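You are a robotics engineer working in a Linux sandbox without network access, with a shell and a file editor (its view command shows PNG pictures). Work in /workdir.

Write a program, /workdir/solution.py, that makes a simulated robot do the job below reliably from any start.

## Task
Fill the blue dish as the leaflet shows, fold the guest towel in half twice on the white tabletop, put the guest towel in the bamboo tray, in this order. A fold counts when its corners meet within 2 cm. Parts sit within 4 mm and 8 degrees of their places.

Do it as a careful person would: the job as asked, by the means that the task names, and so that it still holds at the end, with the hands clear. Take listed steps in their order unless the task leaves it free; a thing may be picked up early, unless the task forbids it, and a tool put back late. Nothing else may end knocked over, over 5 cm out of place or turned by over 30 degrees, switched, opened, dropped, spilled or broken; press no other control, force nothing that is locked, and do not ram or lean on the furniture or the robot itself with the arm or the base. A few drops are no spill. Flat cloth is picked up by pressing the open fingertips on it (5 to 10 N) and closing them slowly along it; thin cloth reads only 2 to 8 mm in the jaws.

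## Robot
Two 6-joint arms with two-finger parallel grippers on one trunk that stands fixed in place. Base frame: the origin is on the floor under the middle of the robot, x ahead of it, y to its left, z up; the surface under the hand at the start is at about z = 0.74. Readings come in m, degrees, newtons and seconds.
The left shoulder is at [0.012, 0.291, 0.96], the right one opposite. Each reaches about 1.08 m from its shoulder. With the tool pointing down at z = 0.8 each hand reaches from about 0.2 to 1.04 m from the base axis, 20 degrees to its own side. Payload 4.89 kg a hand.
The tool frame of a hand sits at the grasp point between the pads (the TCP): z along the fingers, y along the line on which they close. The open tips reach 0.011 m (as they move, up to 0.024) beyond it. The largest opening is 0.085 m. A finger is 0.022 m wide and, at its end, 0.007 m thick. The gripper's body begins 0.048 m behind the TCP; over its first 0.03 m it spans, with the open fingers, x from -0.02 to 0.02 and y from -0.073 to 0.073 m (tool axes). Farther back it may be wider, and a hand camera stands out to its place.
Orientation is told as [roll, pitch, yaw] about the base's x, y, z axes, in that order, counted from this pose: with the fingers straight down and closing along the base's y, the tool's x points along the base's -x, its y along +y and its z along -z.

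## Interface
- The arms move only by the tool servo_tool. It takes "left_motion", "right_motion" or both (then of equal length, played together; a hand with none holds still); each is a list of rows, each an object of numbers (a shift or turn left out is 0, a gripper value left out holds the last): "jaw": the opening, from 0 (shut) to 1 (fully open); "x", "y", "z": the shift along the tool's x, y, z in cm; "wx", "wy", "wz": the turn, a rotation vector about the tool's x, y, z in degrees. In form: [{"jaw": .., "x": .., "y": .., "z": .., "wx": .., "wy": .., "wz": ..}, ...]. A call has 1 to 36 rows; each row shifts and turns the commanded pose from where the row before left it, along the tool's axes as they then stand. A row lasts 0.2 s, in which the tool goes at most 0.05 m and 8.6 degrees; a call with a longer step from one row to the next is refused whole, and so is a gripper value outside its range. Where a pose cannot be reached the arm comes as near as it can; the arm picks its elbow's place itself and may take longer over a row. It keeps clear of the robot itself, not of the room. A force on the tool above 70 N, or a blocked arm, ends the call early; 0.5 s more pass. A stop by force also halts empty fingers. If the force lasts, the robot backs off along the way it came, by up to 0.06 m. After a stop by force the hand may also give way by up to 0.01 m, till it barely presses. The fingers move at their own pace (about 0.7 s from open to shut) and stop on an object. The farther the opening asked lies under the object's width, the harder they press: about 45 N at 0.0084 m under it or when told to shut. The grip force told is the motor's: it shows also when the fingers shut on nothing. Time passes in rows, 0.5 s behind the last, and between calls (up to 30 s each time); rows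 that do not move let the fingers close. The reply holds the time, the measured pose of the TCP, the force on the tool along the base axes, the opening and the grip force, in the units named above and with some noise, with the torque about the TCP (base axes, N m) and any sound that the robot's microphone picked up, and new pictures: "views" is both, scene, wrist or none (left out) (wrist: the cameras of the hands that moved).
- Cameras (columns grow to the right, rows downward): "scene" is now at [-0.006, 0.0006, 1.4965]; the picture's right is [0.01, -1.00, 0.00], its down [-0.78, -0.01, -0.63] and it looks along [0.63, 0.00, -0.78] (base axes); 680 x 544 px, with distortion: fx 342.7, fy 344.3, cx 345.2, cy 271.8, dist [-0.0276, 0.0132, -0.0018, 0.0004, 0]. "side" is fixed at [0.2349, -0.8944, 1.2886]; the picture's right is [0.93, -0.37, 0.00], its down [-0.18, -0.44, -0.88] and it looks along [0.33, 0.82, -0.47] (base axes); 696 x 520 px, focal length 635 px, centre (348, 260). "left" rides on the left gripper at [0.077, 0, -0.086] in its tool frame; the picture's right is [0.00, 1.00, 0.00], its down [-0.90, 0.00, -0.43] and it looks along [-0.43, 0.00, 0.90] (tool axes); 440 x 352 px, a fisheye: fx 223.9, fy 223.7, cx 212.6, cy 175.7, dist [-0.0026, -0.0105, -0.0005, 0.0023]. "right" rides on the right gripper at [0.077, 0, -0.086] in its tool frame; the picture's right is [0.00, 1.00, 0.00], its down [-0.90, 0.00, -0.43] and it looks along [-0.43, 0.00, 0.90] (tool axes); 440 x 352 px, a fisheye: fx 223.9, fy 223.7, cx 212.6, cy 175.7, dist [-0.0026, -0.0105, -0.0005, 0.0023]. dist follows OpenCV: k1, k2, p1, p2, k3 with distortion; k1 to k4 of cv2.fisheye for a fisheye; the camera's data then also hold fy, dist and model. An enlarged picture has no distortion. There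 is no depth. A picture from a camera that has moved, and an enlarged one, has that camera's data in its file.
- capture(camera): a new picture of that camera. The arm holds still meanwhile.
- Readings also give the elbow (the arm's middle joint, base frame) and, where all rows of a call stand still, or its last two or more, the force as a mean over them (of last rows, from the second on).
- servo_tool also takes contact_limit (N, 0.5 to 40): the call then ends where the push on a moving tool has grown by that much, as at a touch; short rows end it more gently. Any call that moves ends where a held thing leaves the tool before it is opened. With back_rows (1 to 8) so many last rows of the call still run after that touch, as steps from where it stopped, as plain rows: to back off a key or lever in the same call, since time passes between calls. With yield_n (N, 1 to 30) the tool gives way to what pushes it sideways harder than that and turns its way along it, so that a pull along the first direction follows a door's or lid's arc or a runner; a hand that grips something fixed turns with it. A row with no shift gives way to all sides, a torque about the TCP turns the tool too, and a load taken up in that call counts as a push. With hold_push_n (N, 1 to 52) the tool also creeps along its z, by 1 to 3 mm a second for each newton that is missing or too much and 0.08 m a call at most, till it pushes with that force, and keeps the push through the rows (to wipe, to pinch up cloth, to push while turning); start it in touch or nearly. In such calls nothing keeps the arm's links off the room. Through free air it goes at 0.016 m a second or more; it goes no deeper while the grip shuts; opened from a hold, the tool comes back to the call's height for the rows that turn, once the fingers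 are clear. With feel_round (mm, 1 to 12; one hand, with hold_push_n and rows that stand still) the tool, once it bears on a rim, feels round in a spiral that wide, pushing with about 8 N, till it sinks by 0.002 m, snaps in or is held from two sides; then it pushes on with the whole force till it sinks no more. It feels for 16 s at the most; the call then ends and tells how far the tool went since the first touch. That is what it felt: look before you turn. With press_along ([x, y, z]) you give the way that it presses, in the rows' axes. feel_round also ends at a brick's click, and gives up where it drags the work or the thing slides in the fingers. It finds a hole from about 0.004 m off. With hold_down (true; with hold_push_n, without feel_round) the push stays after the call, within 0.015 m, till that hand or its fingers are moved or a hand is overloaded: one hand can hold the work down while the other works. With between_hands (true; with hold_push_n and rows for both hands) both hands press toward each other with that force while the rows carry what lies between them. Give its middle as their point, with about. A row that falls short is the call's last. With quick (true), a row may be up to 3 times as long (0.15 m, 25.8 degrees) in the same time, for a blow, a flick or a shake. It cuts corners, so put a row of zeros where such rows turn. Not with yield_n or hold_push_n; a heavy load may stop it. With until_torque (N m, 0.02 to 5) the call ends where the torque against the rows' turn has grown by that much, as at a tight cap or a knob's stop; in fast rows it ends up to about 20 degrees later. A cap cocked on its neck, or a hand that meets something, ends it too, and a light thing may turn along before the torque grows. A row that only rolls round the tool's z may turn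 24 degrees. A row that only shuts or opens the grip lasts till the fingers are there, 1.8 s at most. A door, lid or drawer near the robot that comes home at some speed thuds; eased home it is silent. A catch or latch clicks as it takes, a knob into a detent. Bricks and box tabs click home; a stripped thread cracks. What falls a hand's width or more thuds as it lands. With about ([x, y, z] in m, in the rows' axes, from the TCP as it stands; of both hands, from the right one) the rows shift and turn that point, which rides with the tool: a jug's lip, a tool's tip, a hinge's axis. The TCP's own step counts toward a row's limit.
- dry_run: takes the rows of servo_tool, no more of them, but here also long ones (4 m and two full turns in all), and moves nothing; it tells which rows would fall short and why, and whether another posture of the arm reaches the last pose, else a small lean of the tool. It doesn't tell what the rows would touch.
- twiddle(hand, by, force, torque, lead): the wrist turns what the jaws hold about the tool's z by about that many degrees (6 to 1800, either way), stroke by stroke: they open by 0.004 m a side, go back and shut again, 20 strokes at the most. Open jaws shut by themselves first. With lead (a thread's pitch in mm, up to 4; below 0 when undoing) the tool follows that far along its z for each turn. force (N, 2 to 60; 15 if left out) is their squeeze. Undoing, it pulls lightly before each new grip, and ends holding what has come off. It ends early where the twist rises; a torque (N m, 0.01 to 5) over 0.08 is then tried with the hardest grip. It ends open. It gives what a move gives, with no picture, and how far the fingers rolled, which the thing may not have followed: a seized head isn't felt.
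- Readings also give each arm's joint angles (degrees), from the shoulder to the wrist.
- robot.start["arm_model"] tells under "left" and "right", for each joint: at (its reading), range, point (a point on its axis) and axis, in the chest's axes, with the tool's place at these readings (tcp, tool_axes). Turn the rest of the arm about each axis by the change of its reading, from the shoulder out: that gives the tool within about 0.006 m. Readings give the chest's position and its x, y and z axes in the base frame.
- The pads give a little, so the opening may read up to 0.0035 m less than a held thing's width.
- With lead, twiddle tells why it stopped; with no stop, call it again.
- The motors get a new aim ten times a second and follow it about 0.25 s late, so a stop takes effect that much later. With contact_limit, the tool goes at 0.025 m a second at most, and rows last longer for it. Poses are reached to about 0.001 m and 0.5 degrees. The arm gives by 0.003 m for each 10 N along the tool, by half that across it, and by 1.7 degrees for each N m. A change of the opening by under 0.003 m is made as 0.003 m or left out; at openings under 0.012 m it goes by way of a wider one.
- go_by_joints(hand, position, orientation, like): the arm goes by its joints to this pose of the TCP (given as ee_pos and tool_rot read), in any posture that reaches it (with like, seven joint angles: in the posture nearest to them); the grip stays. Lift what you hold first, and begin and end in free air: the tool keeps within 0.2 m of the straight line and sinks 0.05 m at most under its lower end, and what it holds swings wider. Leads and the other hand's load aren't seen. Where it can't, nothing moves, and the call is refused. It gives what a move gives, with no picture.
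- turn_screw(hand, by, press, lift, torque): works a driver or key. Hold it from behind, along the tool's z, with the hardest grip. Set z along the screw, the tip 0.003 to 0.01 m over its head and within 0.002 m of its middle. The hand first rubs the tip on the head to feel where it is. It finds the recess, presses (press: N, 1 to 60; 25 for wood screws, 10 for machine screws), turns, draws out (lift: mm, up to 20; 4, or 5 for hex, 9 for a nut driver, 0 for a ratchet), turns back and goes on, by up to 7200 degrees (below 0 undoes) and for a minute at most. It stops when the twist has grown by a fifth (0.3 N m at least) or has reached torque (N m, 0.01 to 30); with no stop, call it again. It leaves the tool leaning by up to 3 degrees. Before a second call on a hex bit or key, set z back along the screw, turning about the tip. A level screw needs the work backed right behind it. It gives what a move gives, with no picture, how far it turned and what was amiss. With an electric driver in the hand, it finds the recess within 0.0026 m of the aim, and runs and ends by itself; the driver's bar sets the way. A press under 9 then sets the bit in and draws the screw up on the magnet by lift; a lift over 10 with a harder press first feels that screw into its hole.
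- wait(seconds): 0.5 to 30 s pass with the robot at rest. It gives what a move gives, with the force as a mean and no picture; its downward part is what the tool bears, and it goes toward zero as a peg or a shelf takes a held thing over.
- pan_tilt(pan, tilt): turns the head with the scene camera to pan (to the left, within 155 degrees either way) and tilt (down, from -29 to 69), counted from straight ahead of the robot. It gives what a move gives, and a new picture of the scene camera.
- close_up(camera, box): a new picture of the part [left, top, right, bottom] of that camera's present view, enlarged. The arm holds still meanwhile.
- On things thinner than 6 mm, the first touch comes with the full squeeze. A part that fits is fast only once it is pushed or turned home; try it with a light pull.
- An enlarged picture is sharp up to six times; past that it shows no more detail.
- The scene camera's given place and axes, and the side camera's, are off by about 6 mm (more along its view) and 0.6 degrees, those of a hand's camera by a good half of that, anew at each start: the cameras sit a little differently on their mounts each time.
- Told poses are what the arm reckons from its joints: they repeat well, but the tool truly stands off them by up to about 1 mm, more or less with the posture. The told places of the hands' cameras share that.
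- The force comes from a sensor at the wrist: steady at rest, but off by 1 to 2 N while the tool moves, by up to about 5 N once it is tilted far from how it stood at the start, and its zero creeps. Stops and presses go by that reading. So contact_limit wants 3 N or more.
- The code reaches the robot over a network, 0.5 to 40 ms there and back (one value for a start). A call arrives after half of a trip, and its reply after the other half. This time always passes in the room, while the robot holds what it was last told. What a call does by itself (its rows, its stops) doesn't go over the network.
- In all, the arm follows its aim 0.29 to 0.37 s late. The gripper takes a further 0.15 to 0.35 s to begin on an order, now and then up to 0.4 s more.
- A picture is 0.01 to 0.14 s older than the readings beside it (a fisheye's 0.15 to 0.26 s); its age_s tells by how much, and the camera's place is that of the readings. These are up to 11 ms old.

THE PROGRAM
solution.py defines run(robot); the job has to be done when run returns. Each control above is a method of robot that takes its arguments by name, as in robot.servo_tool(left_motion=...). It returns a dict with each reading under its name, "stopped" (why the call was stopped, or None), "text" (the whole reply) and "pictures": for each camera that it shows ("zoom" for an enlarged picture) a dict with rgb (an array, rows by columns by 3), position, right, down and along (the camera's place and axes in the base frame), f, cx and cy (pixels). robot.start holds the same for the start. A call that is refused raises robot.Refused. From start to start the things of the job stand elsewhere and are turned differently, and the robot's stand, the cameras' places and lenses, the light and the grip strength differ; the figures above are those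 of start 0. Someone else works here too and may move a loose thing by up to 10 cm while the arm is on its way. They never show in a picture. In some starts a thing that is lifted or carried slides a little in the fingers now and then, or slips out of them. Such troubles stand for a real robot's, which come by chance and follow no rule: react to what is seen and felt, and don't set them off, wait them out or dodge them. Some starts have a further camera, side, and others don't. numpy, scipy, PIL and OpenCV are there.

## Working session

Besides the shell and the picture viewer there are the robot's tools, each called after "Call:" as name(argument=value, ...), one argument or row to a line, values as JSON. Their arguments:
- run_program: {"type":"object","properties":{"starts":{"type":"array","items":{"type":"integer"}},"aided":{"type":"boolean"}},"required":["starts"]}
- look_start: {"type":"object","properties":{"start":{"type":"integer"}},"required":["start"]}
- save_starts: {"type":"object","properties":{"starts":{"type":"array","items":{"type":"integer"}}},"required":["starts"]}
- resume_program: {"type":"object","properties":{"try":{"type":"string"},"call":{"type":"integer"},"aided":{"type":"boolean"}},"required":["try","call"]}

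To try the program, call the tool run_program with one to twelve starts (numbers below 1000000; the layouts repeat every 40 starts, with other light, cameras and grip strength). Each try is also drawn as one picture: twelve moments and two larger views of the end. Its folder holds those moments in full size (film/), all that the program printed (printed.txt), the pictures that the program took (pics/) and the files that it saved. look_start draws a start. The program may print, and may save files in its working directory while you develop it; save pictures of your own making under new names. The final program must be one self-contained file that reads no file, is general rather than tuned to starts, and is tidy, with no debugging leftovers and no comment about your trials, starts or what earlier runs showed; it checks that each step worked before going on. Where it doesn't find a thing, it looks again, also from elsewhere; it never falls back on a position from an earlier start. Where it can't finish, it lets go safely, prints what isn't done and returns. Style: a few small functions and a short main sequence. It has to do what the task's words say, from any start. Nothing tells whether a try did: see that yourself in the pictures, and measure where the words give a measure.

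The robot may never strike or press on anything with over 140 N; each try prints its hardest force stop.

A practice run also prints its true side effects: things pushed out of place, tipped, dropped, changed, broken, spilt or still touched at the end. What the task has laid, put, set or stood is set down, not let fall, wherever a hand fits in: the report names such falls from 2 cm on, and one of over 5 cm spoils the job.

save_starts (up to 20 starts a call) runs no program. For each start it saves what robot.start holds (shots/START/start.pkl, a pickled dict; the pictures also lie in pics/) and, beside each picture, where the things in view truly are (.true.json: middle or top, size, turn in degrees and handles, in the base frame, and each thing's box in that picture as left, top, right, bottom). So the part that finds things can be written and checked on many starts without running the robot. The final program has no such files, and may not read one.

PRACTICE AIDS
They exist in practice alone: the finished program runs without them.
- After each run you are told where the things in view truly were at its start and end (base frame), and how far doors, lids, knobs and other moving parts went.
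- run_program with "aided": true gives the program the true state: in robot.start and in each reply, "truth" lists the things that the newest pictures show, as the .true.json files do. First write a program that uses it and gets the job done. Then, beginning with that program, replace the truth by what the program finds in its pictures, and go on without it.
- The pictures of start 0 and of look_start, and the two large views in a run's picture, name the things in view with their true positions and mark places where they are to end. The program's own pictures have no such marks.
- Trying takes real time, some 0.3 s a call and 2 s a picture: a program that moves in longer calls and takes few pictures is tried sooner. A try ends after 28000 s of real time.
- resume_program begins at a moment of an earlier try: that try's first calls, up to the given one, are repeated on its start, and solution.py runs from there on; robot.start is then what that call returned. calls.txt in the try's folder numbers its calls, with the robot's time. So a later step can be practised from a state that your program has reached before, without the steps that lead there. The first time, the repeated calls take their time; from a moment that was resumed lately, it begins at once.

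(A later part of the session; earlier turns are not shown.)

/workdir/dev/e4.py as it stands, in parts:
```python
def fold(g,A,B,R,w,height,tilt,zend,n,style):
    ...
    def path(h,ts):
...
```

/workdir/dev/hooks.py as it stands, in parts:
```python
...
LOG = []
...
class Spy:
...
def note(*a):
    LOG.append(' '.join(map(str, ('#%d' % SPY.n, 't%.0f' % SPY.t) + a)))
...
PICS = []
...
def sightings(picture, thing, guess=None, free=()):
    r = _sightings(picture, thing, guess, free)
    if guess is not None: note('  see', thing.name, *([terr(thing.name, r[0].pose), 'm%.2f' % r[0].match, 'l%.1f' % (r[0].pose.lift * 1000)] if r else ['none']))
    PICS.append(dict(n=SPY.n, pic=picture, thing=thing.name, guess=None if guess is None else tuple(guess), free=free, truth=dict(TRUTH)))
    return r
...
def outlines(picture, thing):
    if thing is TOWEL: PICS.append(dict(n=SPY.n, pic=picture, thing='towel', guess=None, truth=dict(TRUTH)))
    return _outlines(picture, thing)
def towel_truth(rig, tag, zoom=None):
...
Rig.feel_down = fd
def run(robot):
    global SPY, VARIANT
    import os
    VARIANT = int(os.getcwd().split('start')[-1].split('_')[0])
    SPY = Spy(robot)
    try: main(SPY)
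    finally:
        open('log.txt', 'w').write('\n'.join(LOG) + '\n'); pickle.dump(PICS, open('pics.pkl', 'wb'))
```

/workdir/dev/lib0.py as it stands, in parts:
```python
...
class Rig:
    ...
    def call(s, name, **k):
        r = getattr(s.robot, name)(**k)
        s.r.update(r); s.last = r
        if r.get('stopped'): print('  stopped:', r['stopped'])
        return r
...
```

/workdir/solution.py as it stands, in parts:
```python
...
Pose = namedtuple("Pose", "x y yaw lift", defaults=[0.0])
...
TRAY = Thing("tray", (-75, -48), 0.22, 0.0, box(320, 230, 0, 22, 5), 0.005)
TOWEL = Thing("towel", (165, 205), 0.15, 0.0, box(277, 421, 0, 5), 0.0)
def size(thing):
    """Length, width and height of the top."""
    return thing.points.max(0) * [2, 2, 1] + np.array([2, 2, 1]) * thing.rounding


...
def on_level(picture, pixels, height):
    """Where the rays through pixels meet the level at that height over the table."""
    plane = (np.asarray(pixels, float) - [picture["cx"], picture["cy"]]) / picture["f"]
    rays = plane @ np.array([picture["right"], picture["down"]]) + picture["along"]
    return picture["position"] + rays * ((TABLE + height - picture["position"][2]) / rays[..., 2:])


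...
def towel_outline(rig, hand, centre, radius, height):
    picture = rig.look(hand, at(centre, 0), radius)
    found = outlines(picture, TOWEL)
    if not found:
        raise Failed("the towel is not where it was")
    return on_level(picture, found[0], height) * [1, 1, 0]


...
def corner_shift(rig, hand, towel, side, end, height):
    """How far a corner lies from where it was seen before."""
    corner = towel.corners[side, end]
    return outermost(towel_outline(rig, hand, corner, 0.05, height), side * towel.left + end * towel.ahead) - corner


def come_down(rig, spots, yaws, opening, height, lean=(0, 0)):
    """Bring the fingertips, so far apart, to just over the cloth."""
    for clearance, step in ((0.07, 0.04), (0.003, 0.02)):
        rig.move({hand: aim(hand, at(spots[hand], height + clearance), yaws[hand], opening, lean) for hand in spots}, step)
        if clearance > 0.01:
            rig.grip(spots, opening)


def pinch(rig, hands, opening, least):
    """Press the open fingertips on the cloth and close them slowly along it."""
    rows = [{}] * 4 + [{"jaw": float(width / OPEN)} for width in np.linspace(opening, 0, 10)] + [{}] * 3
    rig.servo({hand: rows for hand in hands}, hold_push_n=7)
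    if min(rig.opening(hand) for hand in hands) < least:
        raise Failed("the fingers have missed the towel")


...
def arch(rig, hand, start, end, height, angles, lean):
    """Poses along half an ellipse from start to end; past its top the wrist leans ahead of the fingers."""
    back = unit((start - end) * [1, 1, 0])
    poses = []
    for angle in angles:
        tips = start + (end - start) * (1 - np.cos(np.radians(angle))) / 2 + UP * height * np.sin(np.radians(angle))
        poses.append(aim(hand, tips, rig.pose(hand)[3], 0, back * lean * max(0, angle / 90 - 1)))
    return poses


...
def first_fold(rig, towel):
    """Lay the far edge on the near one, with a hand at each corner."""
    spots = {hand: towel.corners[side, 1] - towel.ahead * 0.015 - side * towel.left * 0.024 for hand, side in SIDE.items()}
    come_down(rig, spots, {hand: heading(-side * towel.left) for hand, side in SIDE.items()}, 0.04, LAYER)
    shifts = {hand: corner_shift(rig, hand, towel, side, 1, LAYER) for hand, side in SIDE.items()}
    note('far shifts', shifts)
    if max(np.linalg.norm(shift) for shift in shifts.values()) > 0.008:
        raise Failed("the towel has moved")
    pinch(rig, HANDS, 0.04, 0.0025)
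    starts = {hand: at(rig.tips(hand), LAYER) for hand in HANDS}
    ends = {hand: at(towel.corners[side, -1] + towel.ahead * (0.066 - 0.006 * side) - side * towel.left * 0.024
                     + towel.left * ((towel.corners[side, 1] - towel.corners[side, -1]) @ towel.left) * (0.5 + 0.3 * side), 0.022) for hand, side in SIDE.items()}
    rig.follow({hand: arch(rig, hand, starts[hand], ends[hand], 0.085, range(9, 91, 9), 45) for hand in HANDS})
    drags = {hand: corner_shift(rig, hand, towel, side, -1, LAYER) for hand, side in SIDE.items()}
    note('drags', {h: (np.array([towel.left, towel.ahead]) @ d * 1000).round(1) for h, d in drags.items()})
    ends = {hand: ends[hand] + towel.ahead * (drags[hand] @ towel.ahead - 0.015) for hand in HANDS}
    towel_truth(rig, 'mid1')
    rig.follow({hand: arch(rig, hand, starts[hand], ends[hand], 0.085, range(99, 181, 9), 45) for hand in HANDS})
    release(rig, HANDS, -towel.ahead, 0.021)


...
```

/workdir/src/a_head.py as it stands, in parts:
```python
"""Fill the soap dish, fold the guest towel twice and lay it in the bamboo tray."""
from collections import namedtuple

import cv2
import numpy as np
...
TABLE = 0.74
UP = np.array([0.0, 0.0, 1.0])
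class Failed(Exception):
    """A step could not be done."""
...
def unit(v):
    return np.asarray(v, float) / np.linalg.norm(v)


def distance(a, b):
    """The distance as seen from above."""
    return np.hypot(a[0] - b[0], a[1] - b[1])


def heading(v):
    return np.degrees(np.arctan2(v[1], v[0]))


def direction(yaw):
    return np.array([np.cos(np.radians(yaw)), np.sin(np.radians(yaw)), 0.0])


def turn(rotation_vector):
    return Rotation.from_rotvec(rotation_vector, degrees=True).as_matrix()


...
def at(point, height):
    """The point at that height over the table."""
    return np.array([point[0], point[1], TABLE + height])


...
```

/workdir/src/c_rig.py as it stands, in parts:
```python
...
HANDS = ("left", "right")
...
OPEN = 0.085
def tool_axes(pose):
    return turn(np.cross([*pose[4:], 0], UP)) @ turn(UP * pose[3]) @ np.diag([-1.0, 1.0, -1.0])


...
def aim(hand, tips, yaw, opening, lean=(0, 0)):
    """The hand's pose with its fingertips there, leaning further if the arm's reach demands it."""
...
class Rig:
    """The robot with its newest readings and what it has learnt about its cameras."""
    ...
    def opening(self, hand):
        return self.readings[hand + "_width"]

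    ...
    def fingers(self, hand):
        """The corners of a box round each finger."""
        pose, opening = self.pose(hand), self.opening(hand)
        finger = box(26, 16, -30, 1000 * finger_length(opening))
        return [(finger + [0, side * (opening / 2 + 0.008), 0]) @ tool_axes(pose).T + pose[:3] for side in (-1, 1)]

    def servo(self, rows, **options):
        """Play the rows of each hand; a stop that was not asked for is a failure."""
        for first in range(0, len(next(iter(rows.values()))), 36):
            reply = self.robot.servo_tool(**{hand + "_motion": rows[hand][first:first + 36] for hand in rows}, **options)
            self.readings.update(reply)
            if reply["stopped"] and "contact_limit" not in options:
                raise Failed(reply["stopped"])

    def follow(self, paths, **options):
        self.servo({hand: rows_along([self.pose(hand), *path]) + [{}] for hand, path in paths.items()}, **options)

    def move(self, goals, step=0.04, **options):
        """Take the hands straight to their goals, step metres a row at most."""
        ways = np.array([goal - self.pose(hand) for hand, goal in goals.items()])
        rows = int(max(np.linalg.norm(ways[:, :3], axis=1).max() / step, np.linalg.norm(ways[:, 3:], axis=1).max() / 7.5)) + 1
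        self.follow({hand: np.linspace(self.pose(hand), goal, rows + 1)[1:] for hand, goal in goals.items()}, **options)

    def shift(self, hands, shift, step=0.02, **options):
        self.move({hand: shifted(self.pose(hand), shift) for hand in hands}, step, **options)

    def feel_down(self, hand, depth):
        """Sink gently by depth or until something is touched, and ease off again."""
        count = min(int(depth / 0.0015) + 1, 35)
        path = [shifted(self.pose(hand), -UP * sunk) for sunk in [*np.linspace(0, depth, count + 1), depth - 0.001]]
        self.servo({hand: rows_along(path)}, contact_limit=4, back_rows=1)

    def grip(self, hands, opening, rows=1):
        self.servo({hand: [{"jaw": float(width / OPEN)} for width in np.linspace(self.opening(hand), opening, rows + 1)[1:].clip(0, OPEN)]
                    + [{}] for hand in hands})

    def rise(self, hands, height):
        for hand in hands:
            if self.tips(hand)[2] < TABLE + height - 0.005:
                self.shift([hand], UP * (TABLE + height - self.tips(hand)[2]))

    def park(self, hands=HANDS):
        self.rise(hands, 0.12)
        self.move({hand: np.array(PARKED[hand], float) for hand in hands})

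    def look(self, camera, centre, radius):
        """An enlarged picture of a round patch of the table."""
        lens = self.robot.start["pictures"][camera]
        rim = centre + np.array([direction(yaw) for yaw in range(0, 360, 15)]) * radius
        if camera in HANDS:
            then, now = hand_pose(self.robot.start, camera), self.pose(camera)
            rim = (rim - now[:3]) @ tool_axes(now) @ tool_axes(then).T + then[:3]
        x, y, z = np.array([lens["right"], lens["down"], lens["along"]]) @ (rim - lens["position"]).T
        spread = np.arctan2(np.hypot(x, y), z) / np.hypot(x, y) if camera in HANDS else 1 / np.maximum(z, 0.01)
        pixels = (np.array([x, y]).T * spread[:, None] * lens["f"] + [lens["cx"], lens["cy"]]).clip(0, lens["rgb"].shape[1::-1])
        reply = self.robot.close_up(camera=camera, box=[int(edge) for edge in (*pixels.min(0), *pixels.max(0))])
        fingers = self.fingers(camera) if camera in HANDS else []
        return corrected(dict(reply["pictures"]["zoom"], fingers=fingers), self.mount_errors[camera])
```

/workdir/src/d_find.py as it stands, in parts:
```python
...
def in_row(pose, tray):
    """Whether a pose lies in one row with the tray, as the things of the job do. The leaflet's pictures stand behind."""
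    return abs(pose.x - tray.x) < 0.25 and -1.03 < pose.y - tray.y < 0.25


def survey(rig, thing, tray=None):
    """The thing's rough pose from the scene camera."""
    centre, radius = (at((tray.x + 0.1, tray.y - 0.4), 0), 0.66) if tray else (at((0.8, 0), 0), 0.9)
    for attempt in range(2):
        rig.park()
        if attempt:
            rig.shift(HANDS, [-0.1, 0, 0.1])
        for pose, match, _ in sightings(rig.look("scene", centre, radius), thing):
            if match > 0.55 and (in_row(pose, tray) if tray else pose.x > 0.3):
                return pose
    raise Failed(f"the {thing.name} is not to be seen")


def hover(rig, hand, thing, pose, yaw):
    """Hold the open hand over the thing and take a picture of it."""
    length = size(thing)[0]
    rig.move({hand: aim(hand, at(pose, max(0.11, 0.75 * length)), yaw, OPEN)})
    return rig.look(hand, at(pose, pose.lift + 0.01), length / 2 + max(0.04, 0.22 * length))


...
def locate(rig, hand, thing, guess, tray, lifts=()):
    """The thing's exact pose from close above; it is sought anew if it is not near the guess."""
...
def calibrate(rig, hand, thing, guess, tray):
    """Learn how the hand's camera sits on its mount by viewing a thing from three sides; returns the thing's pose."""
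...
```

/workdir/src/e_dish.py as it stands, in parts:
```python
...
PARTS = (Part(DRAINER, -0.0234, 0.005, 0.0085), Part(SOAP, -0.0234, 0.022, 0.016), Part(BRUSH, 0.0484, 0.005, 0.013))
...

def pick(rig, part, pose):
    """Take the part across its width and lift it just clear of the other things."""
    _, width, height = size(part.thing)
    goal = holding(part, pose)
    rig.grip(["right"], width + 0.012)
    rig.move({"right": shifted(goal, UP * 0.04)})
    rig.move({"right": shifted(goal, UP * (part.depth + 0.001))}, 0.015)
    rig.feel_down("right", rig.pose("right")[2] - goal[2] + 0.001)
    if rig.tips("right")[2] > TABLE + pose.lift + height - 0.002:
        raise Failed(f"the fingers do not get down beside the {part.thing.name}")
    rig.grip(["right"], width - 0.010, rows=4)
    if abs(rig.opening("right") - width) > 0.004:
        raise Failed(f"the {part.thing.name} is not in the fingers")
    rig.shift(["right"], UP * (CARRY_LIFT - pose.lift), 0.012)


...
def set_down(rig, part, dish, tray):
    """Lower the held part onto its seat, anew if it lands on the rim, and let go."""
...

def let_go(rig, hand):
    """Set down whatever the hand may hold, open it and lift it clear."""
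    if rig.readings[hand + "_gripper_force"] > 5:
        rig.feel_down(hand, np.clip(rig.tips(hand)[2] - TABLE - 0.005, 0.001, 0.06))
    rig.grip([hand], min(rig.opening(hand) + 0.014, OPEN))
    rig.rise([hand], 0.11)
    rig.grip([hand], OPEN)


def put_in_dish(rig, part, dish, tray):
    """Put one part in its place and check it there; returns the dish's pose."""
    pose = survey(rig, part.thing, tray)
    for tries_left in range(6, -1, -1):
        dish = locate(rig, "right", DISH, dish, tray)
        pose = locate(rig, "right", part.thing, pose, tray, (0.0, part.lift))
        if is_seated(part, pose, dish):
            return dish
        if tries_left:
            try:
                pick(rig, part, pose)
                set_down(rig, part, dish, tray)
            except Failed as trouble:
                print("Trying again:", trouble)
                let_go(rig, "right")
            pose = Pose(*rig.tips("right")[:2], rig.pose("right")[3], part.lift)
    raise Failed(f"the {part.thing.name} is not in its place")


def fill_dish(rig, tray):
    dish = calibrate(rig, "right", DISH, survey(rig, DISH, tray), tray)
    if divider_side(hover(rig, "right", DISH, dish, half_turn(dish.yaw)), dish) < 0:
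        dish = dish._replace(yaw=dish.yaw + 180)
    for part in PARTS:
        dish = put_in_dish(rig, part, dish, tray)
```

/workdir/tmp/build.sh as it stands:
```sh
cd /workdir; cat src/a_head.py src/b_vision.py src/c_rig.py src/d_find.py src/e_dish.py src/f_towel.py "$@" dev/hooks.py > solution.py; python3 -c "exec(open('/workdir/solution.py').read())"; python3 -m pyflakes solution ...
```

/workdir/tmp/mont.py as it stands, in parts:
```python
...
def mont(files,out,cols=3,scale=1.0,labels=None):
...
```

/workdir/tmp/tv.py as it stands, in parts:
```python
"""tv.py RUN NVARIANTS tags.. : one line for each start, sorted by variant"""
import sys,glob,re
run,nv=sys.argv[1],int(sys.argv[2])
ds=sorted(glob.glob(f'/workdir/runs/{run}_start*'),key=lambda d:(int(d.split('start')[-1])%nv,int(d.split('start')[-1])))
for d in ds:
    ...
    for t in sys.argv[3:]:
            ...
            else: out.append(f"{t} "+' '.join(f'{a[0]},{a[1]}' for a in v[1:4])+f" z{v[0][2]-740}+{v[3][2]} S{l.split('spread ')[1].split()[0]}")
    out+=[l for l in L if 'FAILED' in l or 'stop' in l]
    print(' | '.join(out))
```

View /workdir/tmp/m0.png

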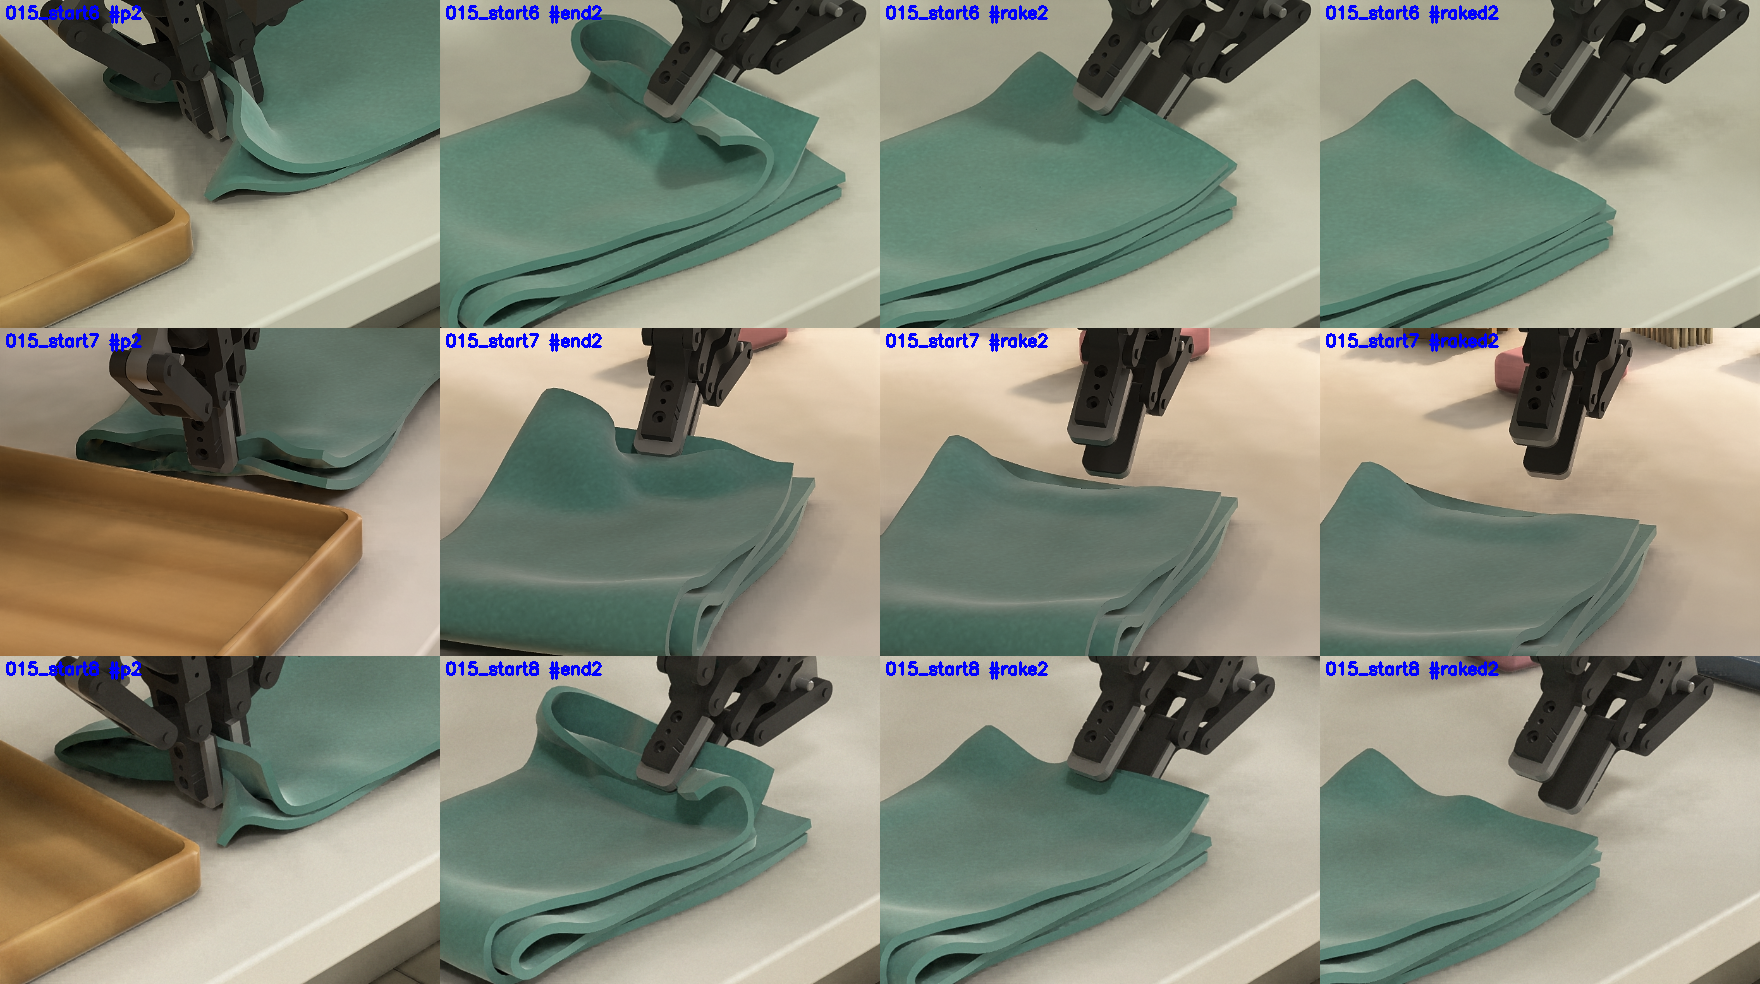

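```bash
cd /workdir; cp src/f_towel.py tmp/f_towel_dev.py; cat > src/f_towel.py <<'E'


# ---------------------------------------------------------------- the towel

# The towel as seen from above. A corner is named by its side and its end, 1 standing for left and for far.
Cloth = namedtuple("Cloth", "outline middle left ahead extent")
SIDE = {"left": 1, "right": -1}
LAYER = 0.005
# The outline's extent along left and ahead after 0, 1 and 2 folds, and how far off it is when corners just fail to meet.
SHAPES = (((0.431, 0.292), (0.03, 0.03)), ((0.434, 0.147), (0.02, 0.012)), ((0.218, 0.144), (0.013, 0.02)))


def towel_outline(rig, hand, centre, radius, height):
    picture = rig.look(hand, at(centre, 0), radius)
    found = outlines(picture, TOWEL)
    if not found:
        raise Failed("the towel is not where it was")
    return on_level(picture, found[0], height) * [1, 1, 0]


def cloth(outline):
    middle, _, yaw = cv2.minAreaRect(outline[:, :2].astype(np.float32))
    ahead = direction((yaw + 45) % 90 - 45)
    left = np.cross(UP, ahead)
    return Cloth(outline, np.array([*middle, 0]), left, ahead, np.ptp([outline @ left, outline @ ahead], axis=1))


def survey_towel(rig, tray):
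    for picture in overviews(rig, tray):
        for outline in outlines(picture, TOWEL):
            towel = cloth(on_level(picture, outline, LAYER))
            if 0.01 < towel.extent.prod() < 0.2 and in_row(Pose(*towel.middle), tray):
                return towel
    raise Failed("the towel is not to be seen")


def view_towel(rig, tray):
    """The towel as the left hand's camera sees it from high above its middle."""
    towel = survey_towel(rig, tray)
    for _ in range(3):
        centre = towel.middle
        rig.move({"left": aim("left", at(centre, 0.3), 0, OPEN)})
        towel = cloth(towel_outline(rig, "left", centre, 0.3, LAYER * (2 if towel.extent[0] < 0.3 else 1)))
        if distance(towel.middle, centre) < 0.04:
            break
    return towel


def folds_in(towel):
    for folds, (extent, tolerance) in enumerate(SHAPES):
        if (np.abs(towel.extent - extent) < tolerance).all():
            return folds
    raise Failed("the towel lies neither flat nor neatly folded")


def corner(towel, side, end):
    return towel.outline[np.argmax(towel.outline @ (side * towel.left + end * towel.ahead))]


def corner_shift(rig, hand, towel, side, end):
    """How far a corner lies from where it was seen before."""
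    before = corner(towel, side, end)
    return corner(towel._replace(outline=towel_outline(rig, hand, before, 0.05, LAYER)), side, end) - before


def come_down(rig, spots, yaws, opening, height, lean=(0, 0)):
    """Bring the fingertips, so far apart, to just over the cloth."""
    rig.move({hand: aim(hand, at(spots[hand], height + 0.07), yaws[hand], opening, lean) for hand in spots})
    rig.grip(spots, opening)
    rig.move({hand: aim(hand, at(spots[hand], height + 0.003), yaws[hand], opening, lean) for hand in spots}, 0.005, contact_limit=10)


def check_hold(rig, hands):
    if min(rig.opening(hand) for hand in hands) < 0.0022:
        raise Failed("the towel is not in the fingers")


def pinch(rig, hands, opening):
    """Press the open fingertips on the cloth and close them slowly along it."""
    rows = [{}] * 4 + [{"jaw": float(width / OPEN)} for width in np.linspace(opening, 0, 10)] + [{}] * 3
    rig.servo({hand: rows for hand in hands}, hold_push_n=7)
    check_hold(rig, hands)


def pinch_left_edge(rig, towel, share, layers, opening, lean):
    """Pinch all layers, that share of the way along the left edge: one finger goes down beside them, one on top."""
    spot = corner(towel, 1, -1) * (1 - share) + corner(towel, 1, 1) * share
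    beside = towel.outline[np.abs((towel.outline - spot) @ towel.ahead) < 0.012]
    spot += towel.left * (((beside - spot) @ towel.left).max() + 0.005 - opening / 2)
    come_down(rig, {"left": spot}, {"left": heading(towel.ahead)}, opening, LAYER * (layers + 1) / 2 + 0.002, -towel.left * lean)
    if np.linalg.norm(corner_shift(rig, "left", towel, 1, -1)) > 0.006 * layers:
        raise Failed("the towel has moved")
    pinch(rig, ["left"], opening)


def arch(rig, hand, start, end, height, angles):
    """Poses along half an ellipse from start to end; past its top the wrist leans ahead of the fingers."""
    back = unit((start - end) * [1, 1, 0])
    poses = []
    for angle in angles:
        tips = start + (end - start) * (1 - np.cos(np.radians(angle))) / 2 + UP * height * np.sin(np.radians(angle))
        poses.append(aim(hand, tips, rig.pose(hand)[3], 0, back * max(0, angle - 90) / 2))
    return poses


def release(rig, hands, opening, onward):
    """Open the fingers and draw them off the edge, so that what was pinched up rolls out flat."""
    rig.grip(hands, opening)
    rig.shift(hands, onward * 0.07, 0.008)
    rig.shift(hands, UP * 0.06)
    rig.grip(hands, OPEN)


def square_up(rig, towel, tray):
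    """Draw the towel by its near corners to a place beside the tray where both hands reach it; False if it lies there."""
    spots = {hand: corner(towel, side, -1) + towel.ahead * 0.04 - side * towel.left * 0.03 for hand, side in SIDE.items()}
    left_x, right_x = (min(spots[hand][0], max(tray.x - 0.13, 0.51)) for hand in HANDS)
    left_y = tray.y - size(TRAY)[1] / 2 - 0.062
    right_y = left_y - np.sqrt(distance(*spots.values()) ** 2 - (left_x - right_x) ** 2)
    goals = {"left": np.array([left_x, left_y, 0]), "right": np.array([right_x, right_y, 0])}
    if max(distance(goals[hand], spots[hand]) for hand in HANDS) < 0.015:
        return False
    twist = heading(goals["left"] - goals["right"]) - heading(spots["left"] - spots["right"])
    come_down(rig, spots, {hand: heading(-side * towel.left) for hand, side in SIDE.items()}, 0.04, LAYER)
    ways = {hand: np.array([*(goals[hand] - spots[hand]), twist, 0, 0]) for hand in HANDS}
    shares = [0] * 4 + list(np.linspace(0, 1, 20))
    rig.follow({hand: [rig.pose(hand) + ways[hand] * share for share in shares] for hand in HANDS}, hold_push_n=5)
    rig.shift(HANDS, UP * 0.06)
    rig.grip(HANDS, OPEN)
    return True


def first_fold(rig, towel):
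    """Lay the far edge on the near one, with a hand at each corner."""
    spots = {hand: corner(towel, side, 1) - towel.ahead * 0.015 - side * towel.left * 0.024 for hand, side in SIDE.items()}
    come_down(rig, spots, {hand: heading(-side * towel.left) for hand, side in SIDE.items()}, 0.04, LAYER)
    if max(np.linalg.norm(corner_shift(rig, hand, towel, side, 1)) for hand, side in SIDE.items()) > 0.008:
        raise Failed("the towel has moved")
    pinch(rig, HANDS, 0.04)
    starts = {hand: at(rig.tips(hand), LAYER) for hand in HANDS}
    ends = {}
    for hand, side in SIDE.items():
        # The left corner stays a little short sideways: it gains that much on the inside of the second fold.
        near, far = corner(towel, side, -1), corner(towel, side, 1)
        sideways = (far - near) @ towel.left * (0.5 + 0.3 * side) - 0.024 * side
        ends[hand] = at(near + towel.ahead * (0.066 - 0.006 * side) + towel.left * sideways, 0.022)

    def swing(angles):
        rig.follow({hand: arch(rig, hand, starts[hand], ends[hand], 0.085, angles) for hand in HANDS})
        check_hold(rig, HANDS)

    try:
        swing(range(9, 91, 9))
        for hand, side in SIDE.items():
            ends[hand] += towel.ahead * np.clip(corner_shift(rig, hand, towel, side, -1) @ towel.ahead - 0.015, -0.015, 0.015)
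        swing(range(99, 181, 9))
    except Failed:
        for angle in (90, 45, 9):
            rig.move({hand: arch(rig, hand, starts[hand], ends[hand], 0.085, [angle])[0] for hand in HANDS}, 0.02)
        raise
    release(rig, HANDS, 0.021, -towel.ahead)


def second_fold(rig, towel):
    """Lift the left end, which draws the strip away from the dish, and lay it on the right end where that then lies."""
    pinch_left_edge(rig, towel, 0.36, 2, 0.045, 8)
    start, yaw = rig.tips("left"), rig.pose("left")[3]
    across = (start - corner(towel, 1, -1)) @ towel.ahead
    rig.move({"left": aim("left", at(start + towel.left * 0.03, 0.2), yaw, 0)}, 0.012)
    rig.move({"left": aim("left", at(start - towel.left * 0.06, 0.14), yaw, 0)}, 0.012)
    check_hold(rig, ["left"])
    top = rig.tips("left")
    lying = towel._replace(outline=towel_outline(rig, "left", top - towel.left * 0.21, 0.11, LAYER))
    near, far = corner(lying, -1, -1), corner(lying, -1, 1)
    if not (0.1 < distance(near, far) < 0.18 and (top - near) @ towel.left > 0.12):
        raise Failed("the towel's right end is not to be seen")
    end = at(near + unit(far - near) * across + towel.left * 0.065, 0.03)
    rig.follow({"left": arch(rig, "left", at(2 * top - end, LAYER), end, top[2] - TABLE - 0.017, range(96, 181, 6))})
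    release(rig, ["left"], 0.025, -towel.left)


def draw_into_tray(rig, towel, tray):
    """Take the towel by its last crease and draw it over the rim. The wrist trails, which keeps the layers even."""
    pinch_left_edge(rig, towel, 0.5, 4, 0.05, 25)
    left = direction(tray.yaw + 90)
    goal = at(tray, 0) + left * (towel.extent[0] - 0.155)
    rig.move({"left": aim("left", at(rig.tips("left") - towel.left * 0.005, 0.055), rig.pose("left")[3], 0, towel.left * 17)}, 0.008)
    for short, height, lean in ((0.09, 0.055, 17), (0.0, 0.045, 17), (-0.003, 0.035, -40)):
        rig.move({"left": aim("left", at(goal - left * short, height), tray.yaw, 0, left * lean)}, 0.012)
        check_hold(rig, ["left"])
    rig.grip(["left"], 0.04, rows=3)
    rig.shift(["left"], -tool_axes(rig.pose("left"))[:, 2] * 0.08, 0.01)
    rig.grip(["left"], OPEN)


def is_in_tray(towel, tray):
    offsets = (towel.outline - at(tray, 0)) @ turn(UP * tray.yaw)
    return (np.abs(offsets[:, :2]) < size(TRAY)[:2] / 2 + 0.003).all()


def fold_towel(rig, tray):
    tray = calibrate(rig, "left", TRAY, survey(rig, TRAY), tray)
    for tries_left in range(9, -1, -1):
        towel = view_towel(rig, tray)
        folds = folds_in(towel)
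        if folds == 2:
            return
        if tries_left:
            with second_chance(rig, HANDS):
                if folds == 1:
                    second_fold(rig, towel)
                elif tries_left < 5 or not square_up(rig, towel, tray):
                    first_fold(rig, towel)
    raise Failed("the towel is not folded twice")


def put_in_tray(rig, tray):
    for tries_left in range(4, -1, -1):
        rig.park()
        tray = locate(rig, "left", TRAY, tray, tray)
        towel = view_towel(rig, tray)
        if folds_in(towel) == 2 and is_in_tray(towel, tray):
            return
        if not tries_left or corner(towel, 1, -1)[1] > tray.y + 0.08:
            break
        with second_chance(rig, ["left"]):
            draw_into_tray(rig, towel, tray)
    raise Failed("the towel does not lie in the tray")
E
cat > src/g_main.py <<'E'


# ---------------------------------------------------------------- the job

def run(robot):
    rig = Rig(robot)
    to_do = {"fill the dish": fill_dish, "fold the towel twice": fold_towel, "put the towel in the tray": put_in_tray}
    try:
        tray = survey(rig, TRAY)
        for name, step in list(to_do.items()):
            step(rig, tray)
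            del to_do[name]
    except Failed as trouble:
        print(f"Stopped: {trouble}. Not done: {', '.join(to_do)}.")
    for hand in HANDS:
        with suppress(Failed):
            rig.let_go([hand])
            rig.park([hand])
E
python3 - <<'E'
def sub(f,a,b):
    s=open(f).read(); assert a in s,(f,a); open(f,'w').write(s.replace(a,b))
sub('src/a_head.py','from collections import namedtuple\n','from collections import namedtuple\nfrom contextlib import contextmanager, suppress\n')
sub('src/c_rig.py','''    def servo(self, rows, **options):''','''    def call(self, control, **arguments):
        try:
            return getattr(self.robot, control)(**arguments)
        except self.robot.Refused as refusal:
            raise Failed(f"{control} was refused: {refusal}") from None

    def servo(self, rows, **options):''')
sub('src/c_rig.py','self.robot.servo_tool(**{','self.call("servo_tool", **{')
sub('src/c_rig.py','self.robot.close_up(camera','self.call("close_up", camera')
sub('src/c_rig.py','''    def look(self''','''    def let_go(self, hands):
        """Set down whatever the hands may hold, open them and lift them clear."""
        for hand in hands:
            if self.readings[hand + "_gripper_force"] > 5 and self.opening(hand) > 0.002:
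                self.feel_down(hand, max(self.tips(hand)[2] - TABLE - 0.02, 0.001))
        for hand in hands:
            self.grip([hand], self.opening(hand) + 0.014)
            self.rise([hand], 0.11)
        self.grip(hands, OPEN)

    def look(self''')
s=open('src/c_rig.py').read()
s+='''

@contextmanager
def second_chance(rig, hands):
    """If what is tried goes wrong, let go and carry on, so that it can be tried anew."""
    try:
        yield
    except Failed as trouble:
        print("Trying again:", trouble)
        rig.let_go(hands)
'''
open('src/c_rig.py','w').write(s)
s=open('src/e_dish.py').read()
s=s[:s.index('def let_go')]+s[s.index('def put_in_dish'):]
s=s.replace('''            try:
                pick(rig, part, pose)
                set_down(rig, part, dish, tray)
            except Failed as trouble:
                print("Trying again:", trouble)
                let_go(rig, "right")
''','''            with second_chance(rig, ["right"]):
                pick(rig, part, pose)
                set_down(rig, part, dish, tray)
''')
s=s.replace('''    for part in PARTS:
        dish = put_in_dish(rig, part, dish, tray)''','''    # The soap sits loose on the drainer, so it is checked once more at the end.
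    for part in (*PARTS, PARTS[1]):
        dish = put_in_dish(rig, part, dish, tray)''')
open('src/e_dish.py','w').write(s)
s=open('src/d_find.py').read()
s=s[:s.index('def survey')]+'''def overviews(rig, tray=None):
    """Pictures of the table: from the head with the arms out of the way, then from each hand held high."""
    rig.park()
    yield rig.look("scene", at((tray.x + 0.1, tray.y - 0.4), 0), 0.66) if tray else rig.look("scene", at((0.8, 0), 0), 0.9)
    for hand, y in (("right", -0.25), ("right", -0.45), ("left", 0.1), ("left", 0.4)):
        rig.move({hand: aim(hand, at((0.7, y), 0.34), 0, OPEN)})
        picture = rig.look(hand, at((0.7, y), 0), 0.35)
        rig.park([hand])
        yield picture


def survey(rig, thing, tray=None):
    """The thing's rough pose."""
    for picture in overviews(rig, tray):
        for pose, match, _ in sightings(picture, thing):
            if match > 0.55 and (in_row(pose, tray) if tray else pose.x > 0.3):
                return pose
    raise Failed(f"the {thing.name} is not to be seen")


'''+s[s.index('def hover'):]
open('src/d_find.py','w').write(s)

s=open('dev/hooks.py').read()
s=s[:s.index('def run(robot):')]+'''_vt = view_towel
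def view_towel(rig, tray):
    t = _vt(rig, tray)
    try: f = folds_in(t)
    except Failed: f = 9
    note('extent', t.extent, 'folds', f, 'in tray', is_in_tray(t, tray))
    towel_truth(rig, 'tray' if distance(t.middle, tray) < 0.1 else 'fold%d' % f, 2)
    return t
_cs = corner_shift
def corner_shift(rig, hand, towel, side, end):
    r = _cs(rig, hand, towel, side, end); note('  corner shift', hand, side, end, r * 1000); return r
_print = print
def print(*a): note('PRINT', *a); _print(*a)
_run = run
def run(robot):
    global SPY, VARIANT
    import os
    VARIANT = int(os.getcwd().split('start')[-1].split('_')[0])
    SPY = Spy(robot)
    try: (main if 'main' in globals() else _run)(SPY)
    finally:
        open('log.txt', 'w').write('\\n'.join(LOG) + '\\n'); pickle.dump(PICS, open('pics.pkl', 'wb'))
'''
open('dev/hooks.py','w').write(s)
open('tmp/build.sh','w').write('''cd /workdir; cat src/*.py "$@" dev/hooks.py > solution.py; python3 -c "exec(open('/workdir/solution.py').read())"\n''')
sub('tmp/tv.py',"'FAILED' in l or 'stop' in l","'PRINT' in l or ('stop' in l and 'touch' not in l and 'contact' not in l)")
E
sh tmp/build.sh; python3 - <<'E'
import pickle,sys,numpy as np,cv2,json
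sys.path.insert(0,'/workdir/tmp'); from mont import mont
ims=[]
for s in (1,3,6,9,12,15,17,18):
    p=pickle.load(open(f'/workdir/shots/{s}/start.pkl','rb'))['pictures']['side']
    T=json.load(open(f'/workdir/shots/{s}/pics/000_side.true.json')); T=T if isinstance(T,list) else T['things']
    b=[t['box'] for t in T if t['name']=='leaflet']
    if not b: continue
    l,t,r,bt=b[0]; im=p['rgb'][max(t,0):bt,max(l,0):r,::-1]
    ims.append(cv2.resize(np.ascontiguousarray(im),(260,230)))
mont(ims,'/workdir/tmp/m0.png',4)
E
grep -h ' stop ' runs/010_start*/log.txt | cut -d' ' -f3- | cut -c1-50 | sort | uniq -c | sort -rn | head -5
```

```text
      5   stop stopped in row 13 (right hand): the force o
      2   stop stopped in row 6 (right hand): the held thiTraceback (most recent call last):
  File "<stdin>", line 11, in <module>
  File "/workdir/tmp/mont.py", line 5, in mont
    h=max(i.shape[0] for i in ims);w=max(i.shape[1] for i in ims)
ValueError: max() iterable argument is empty
```

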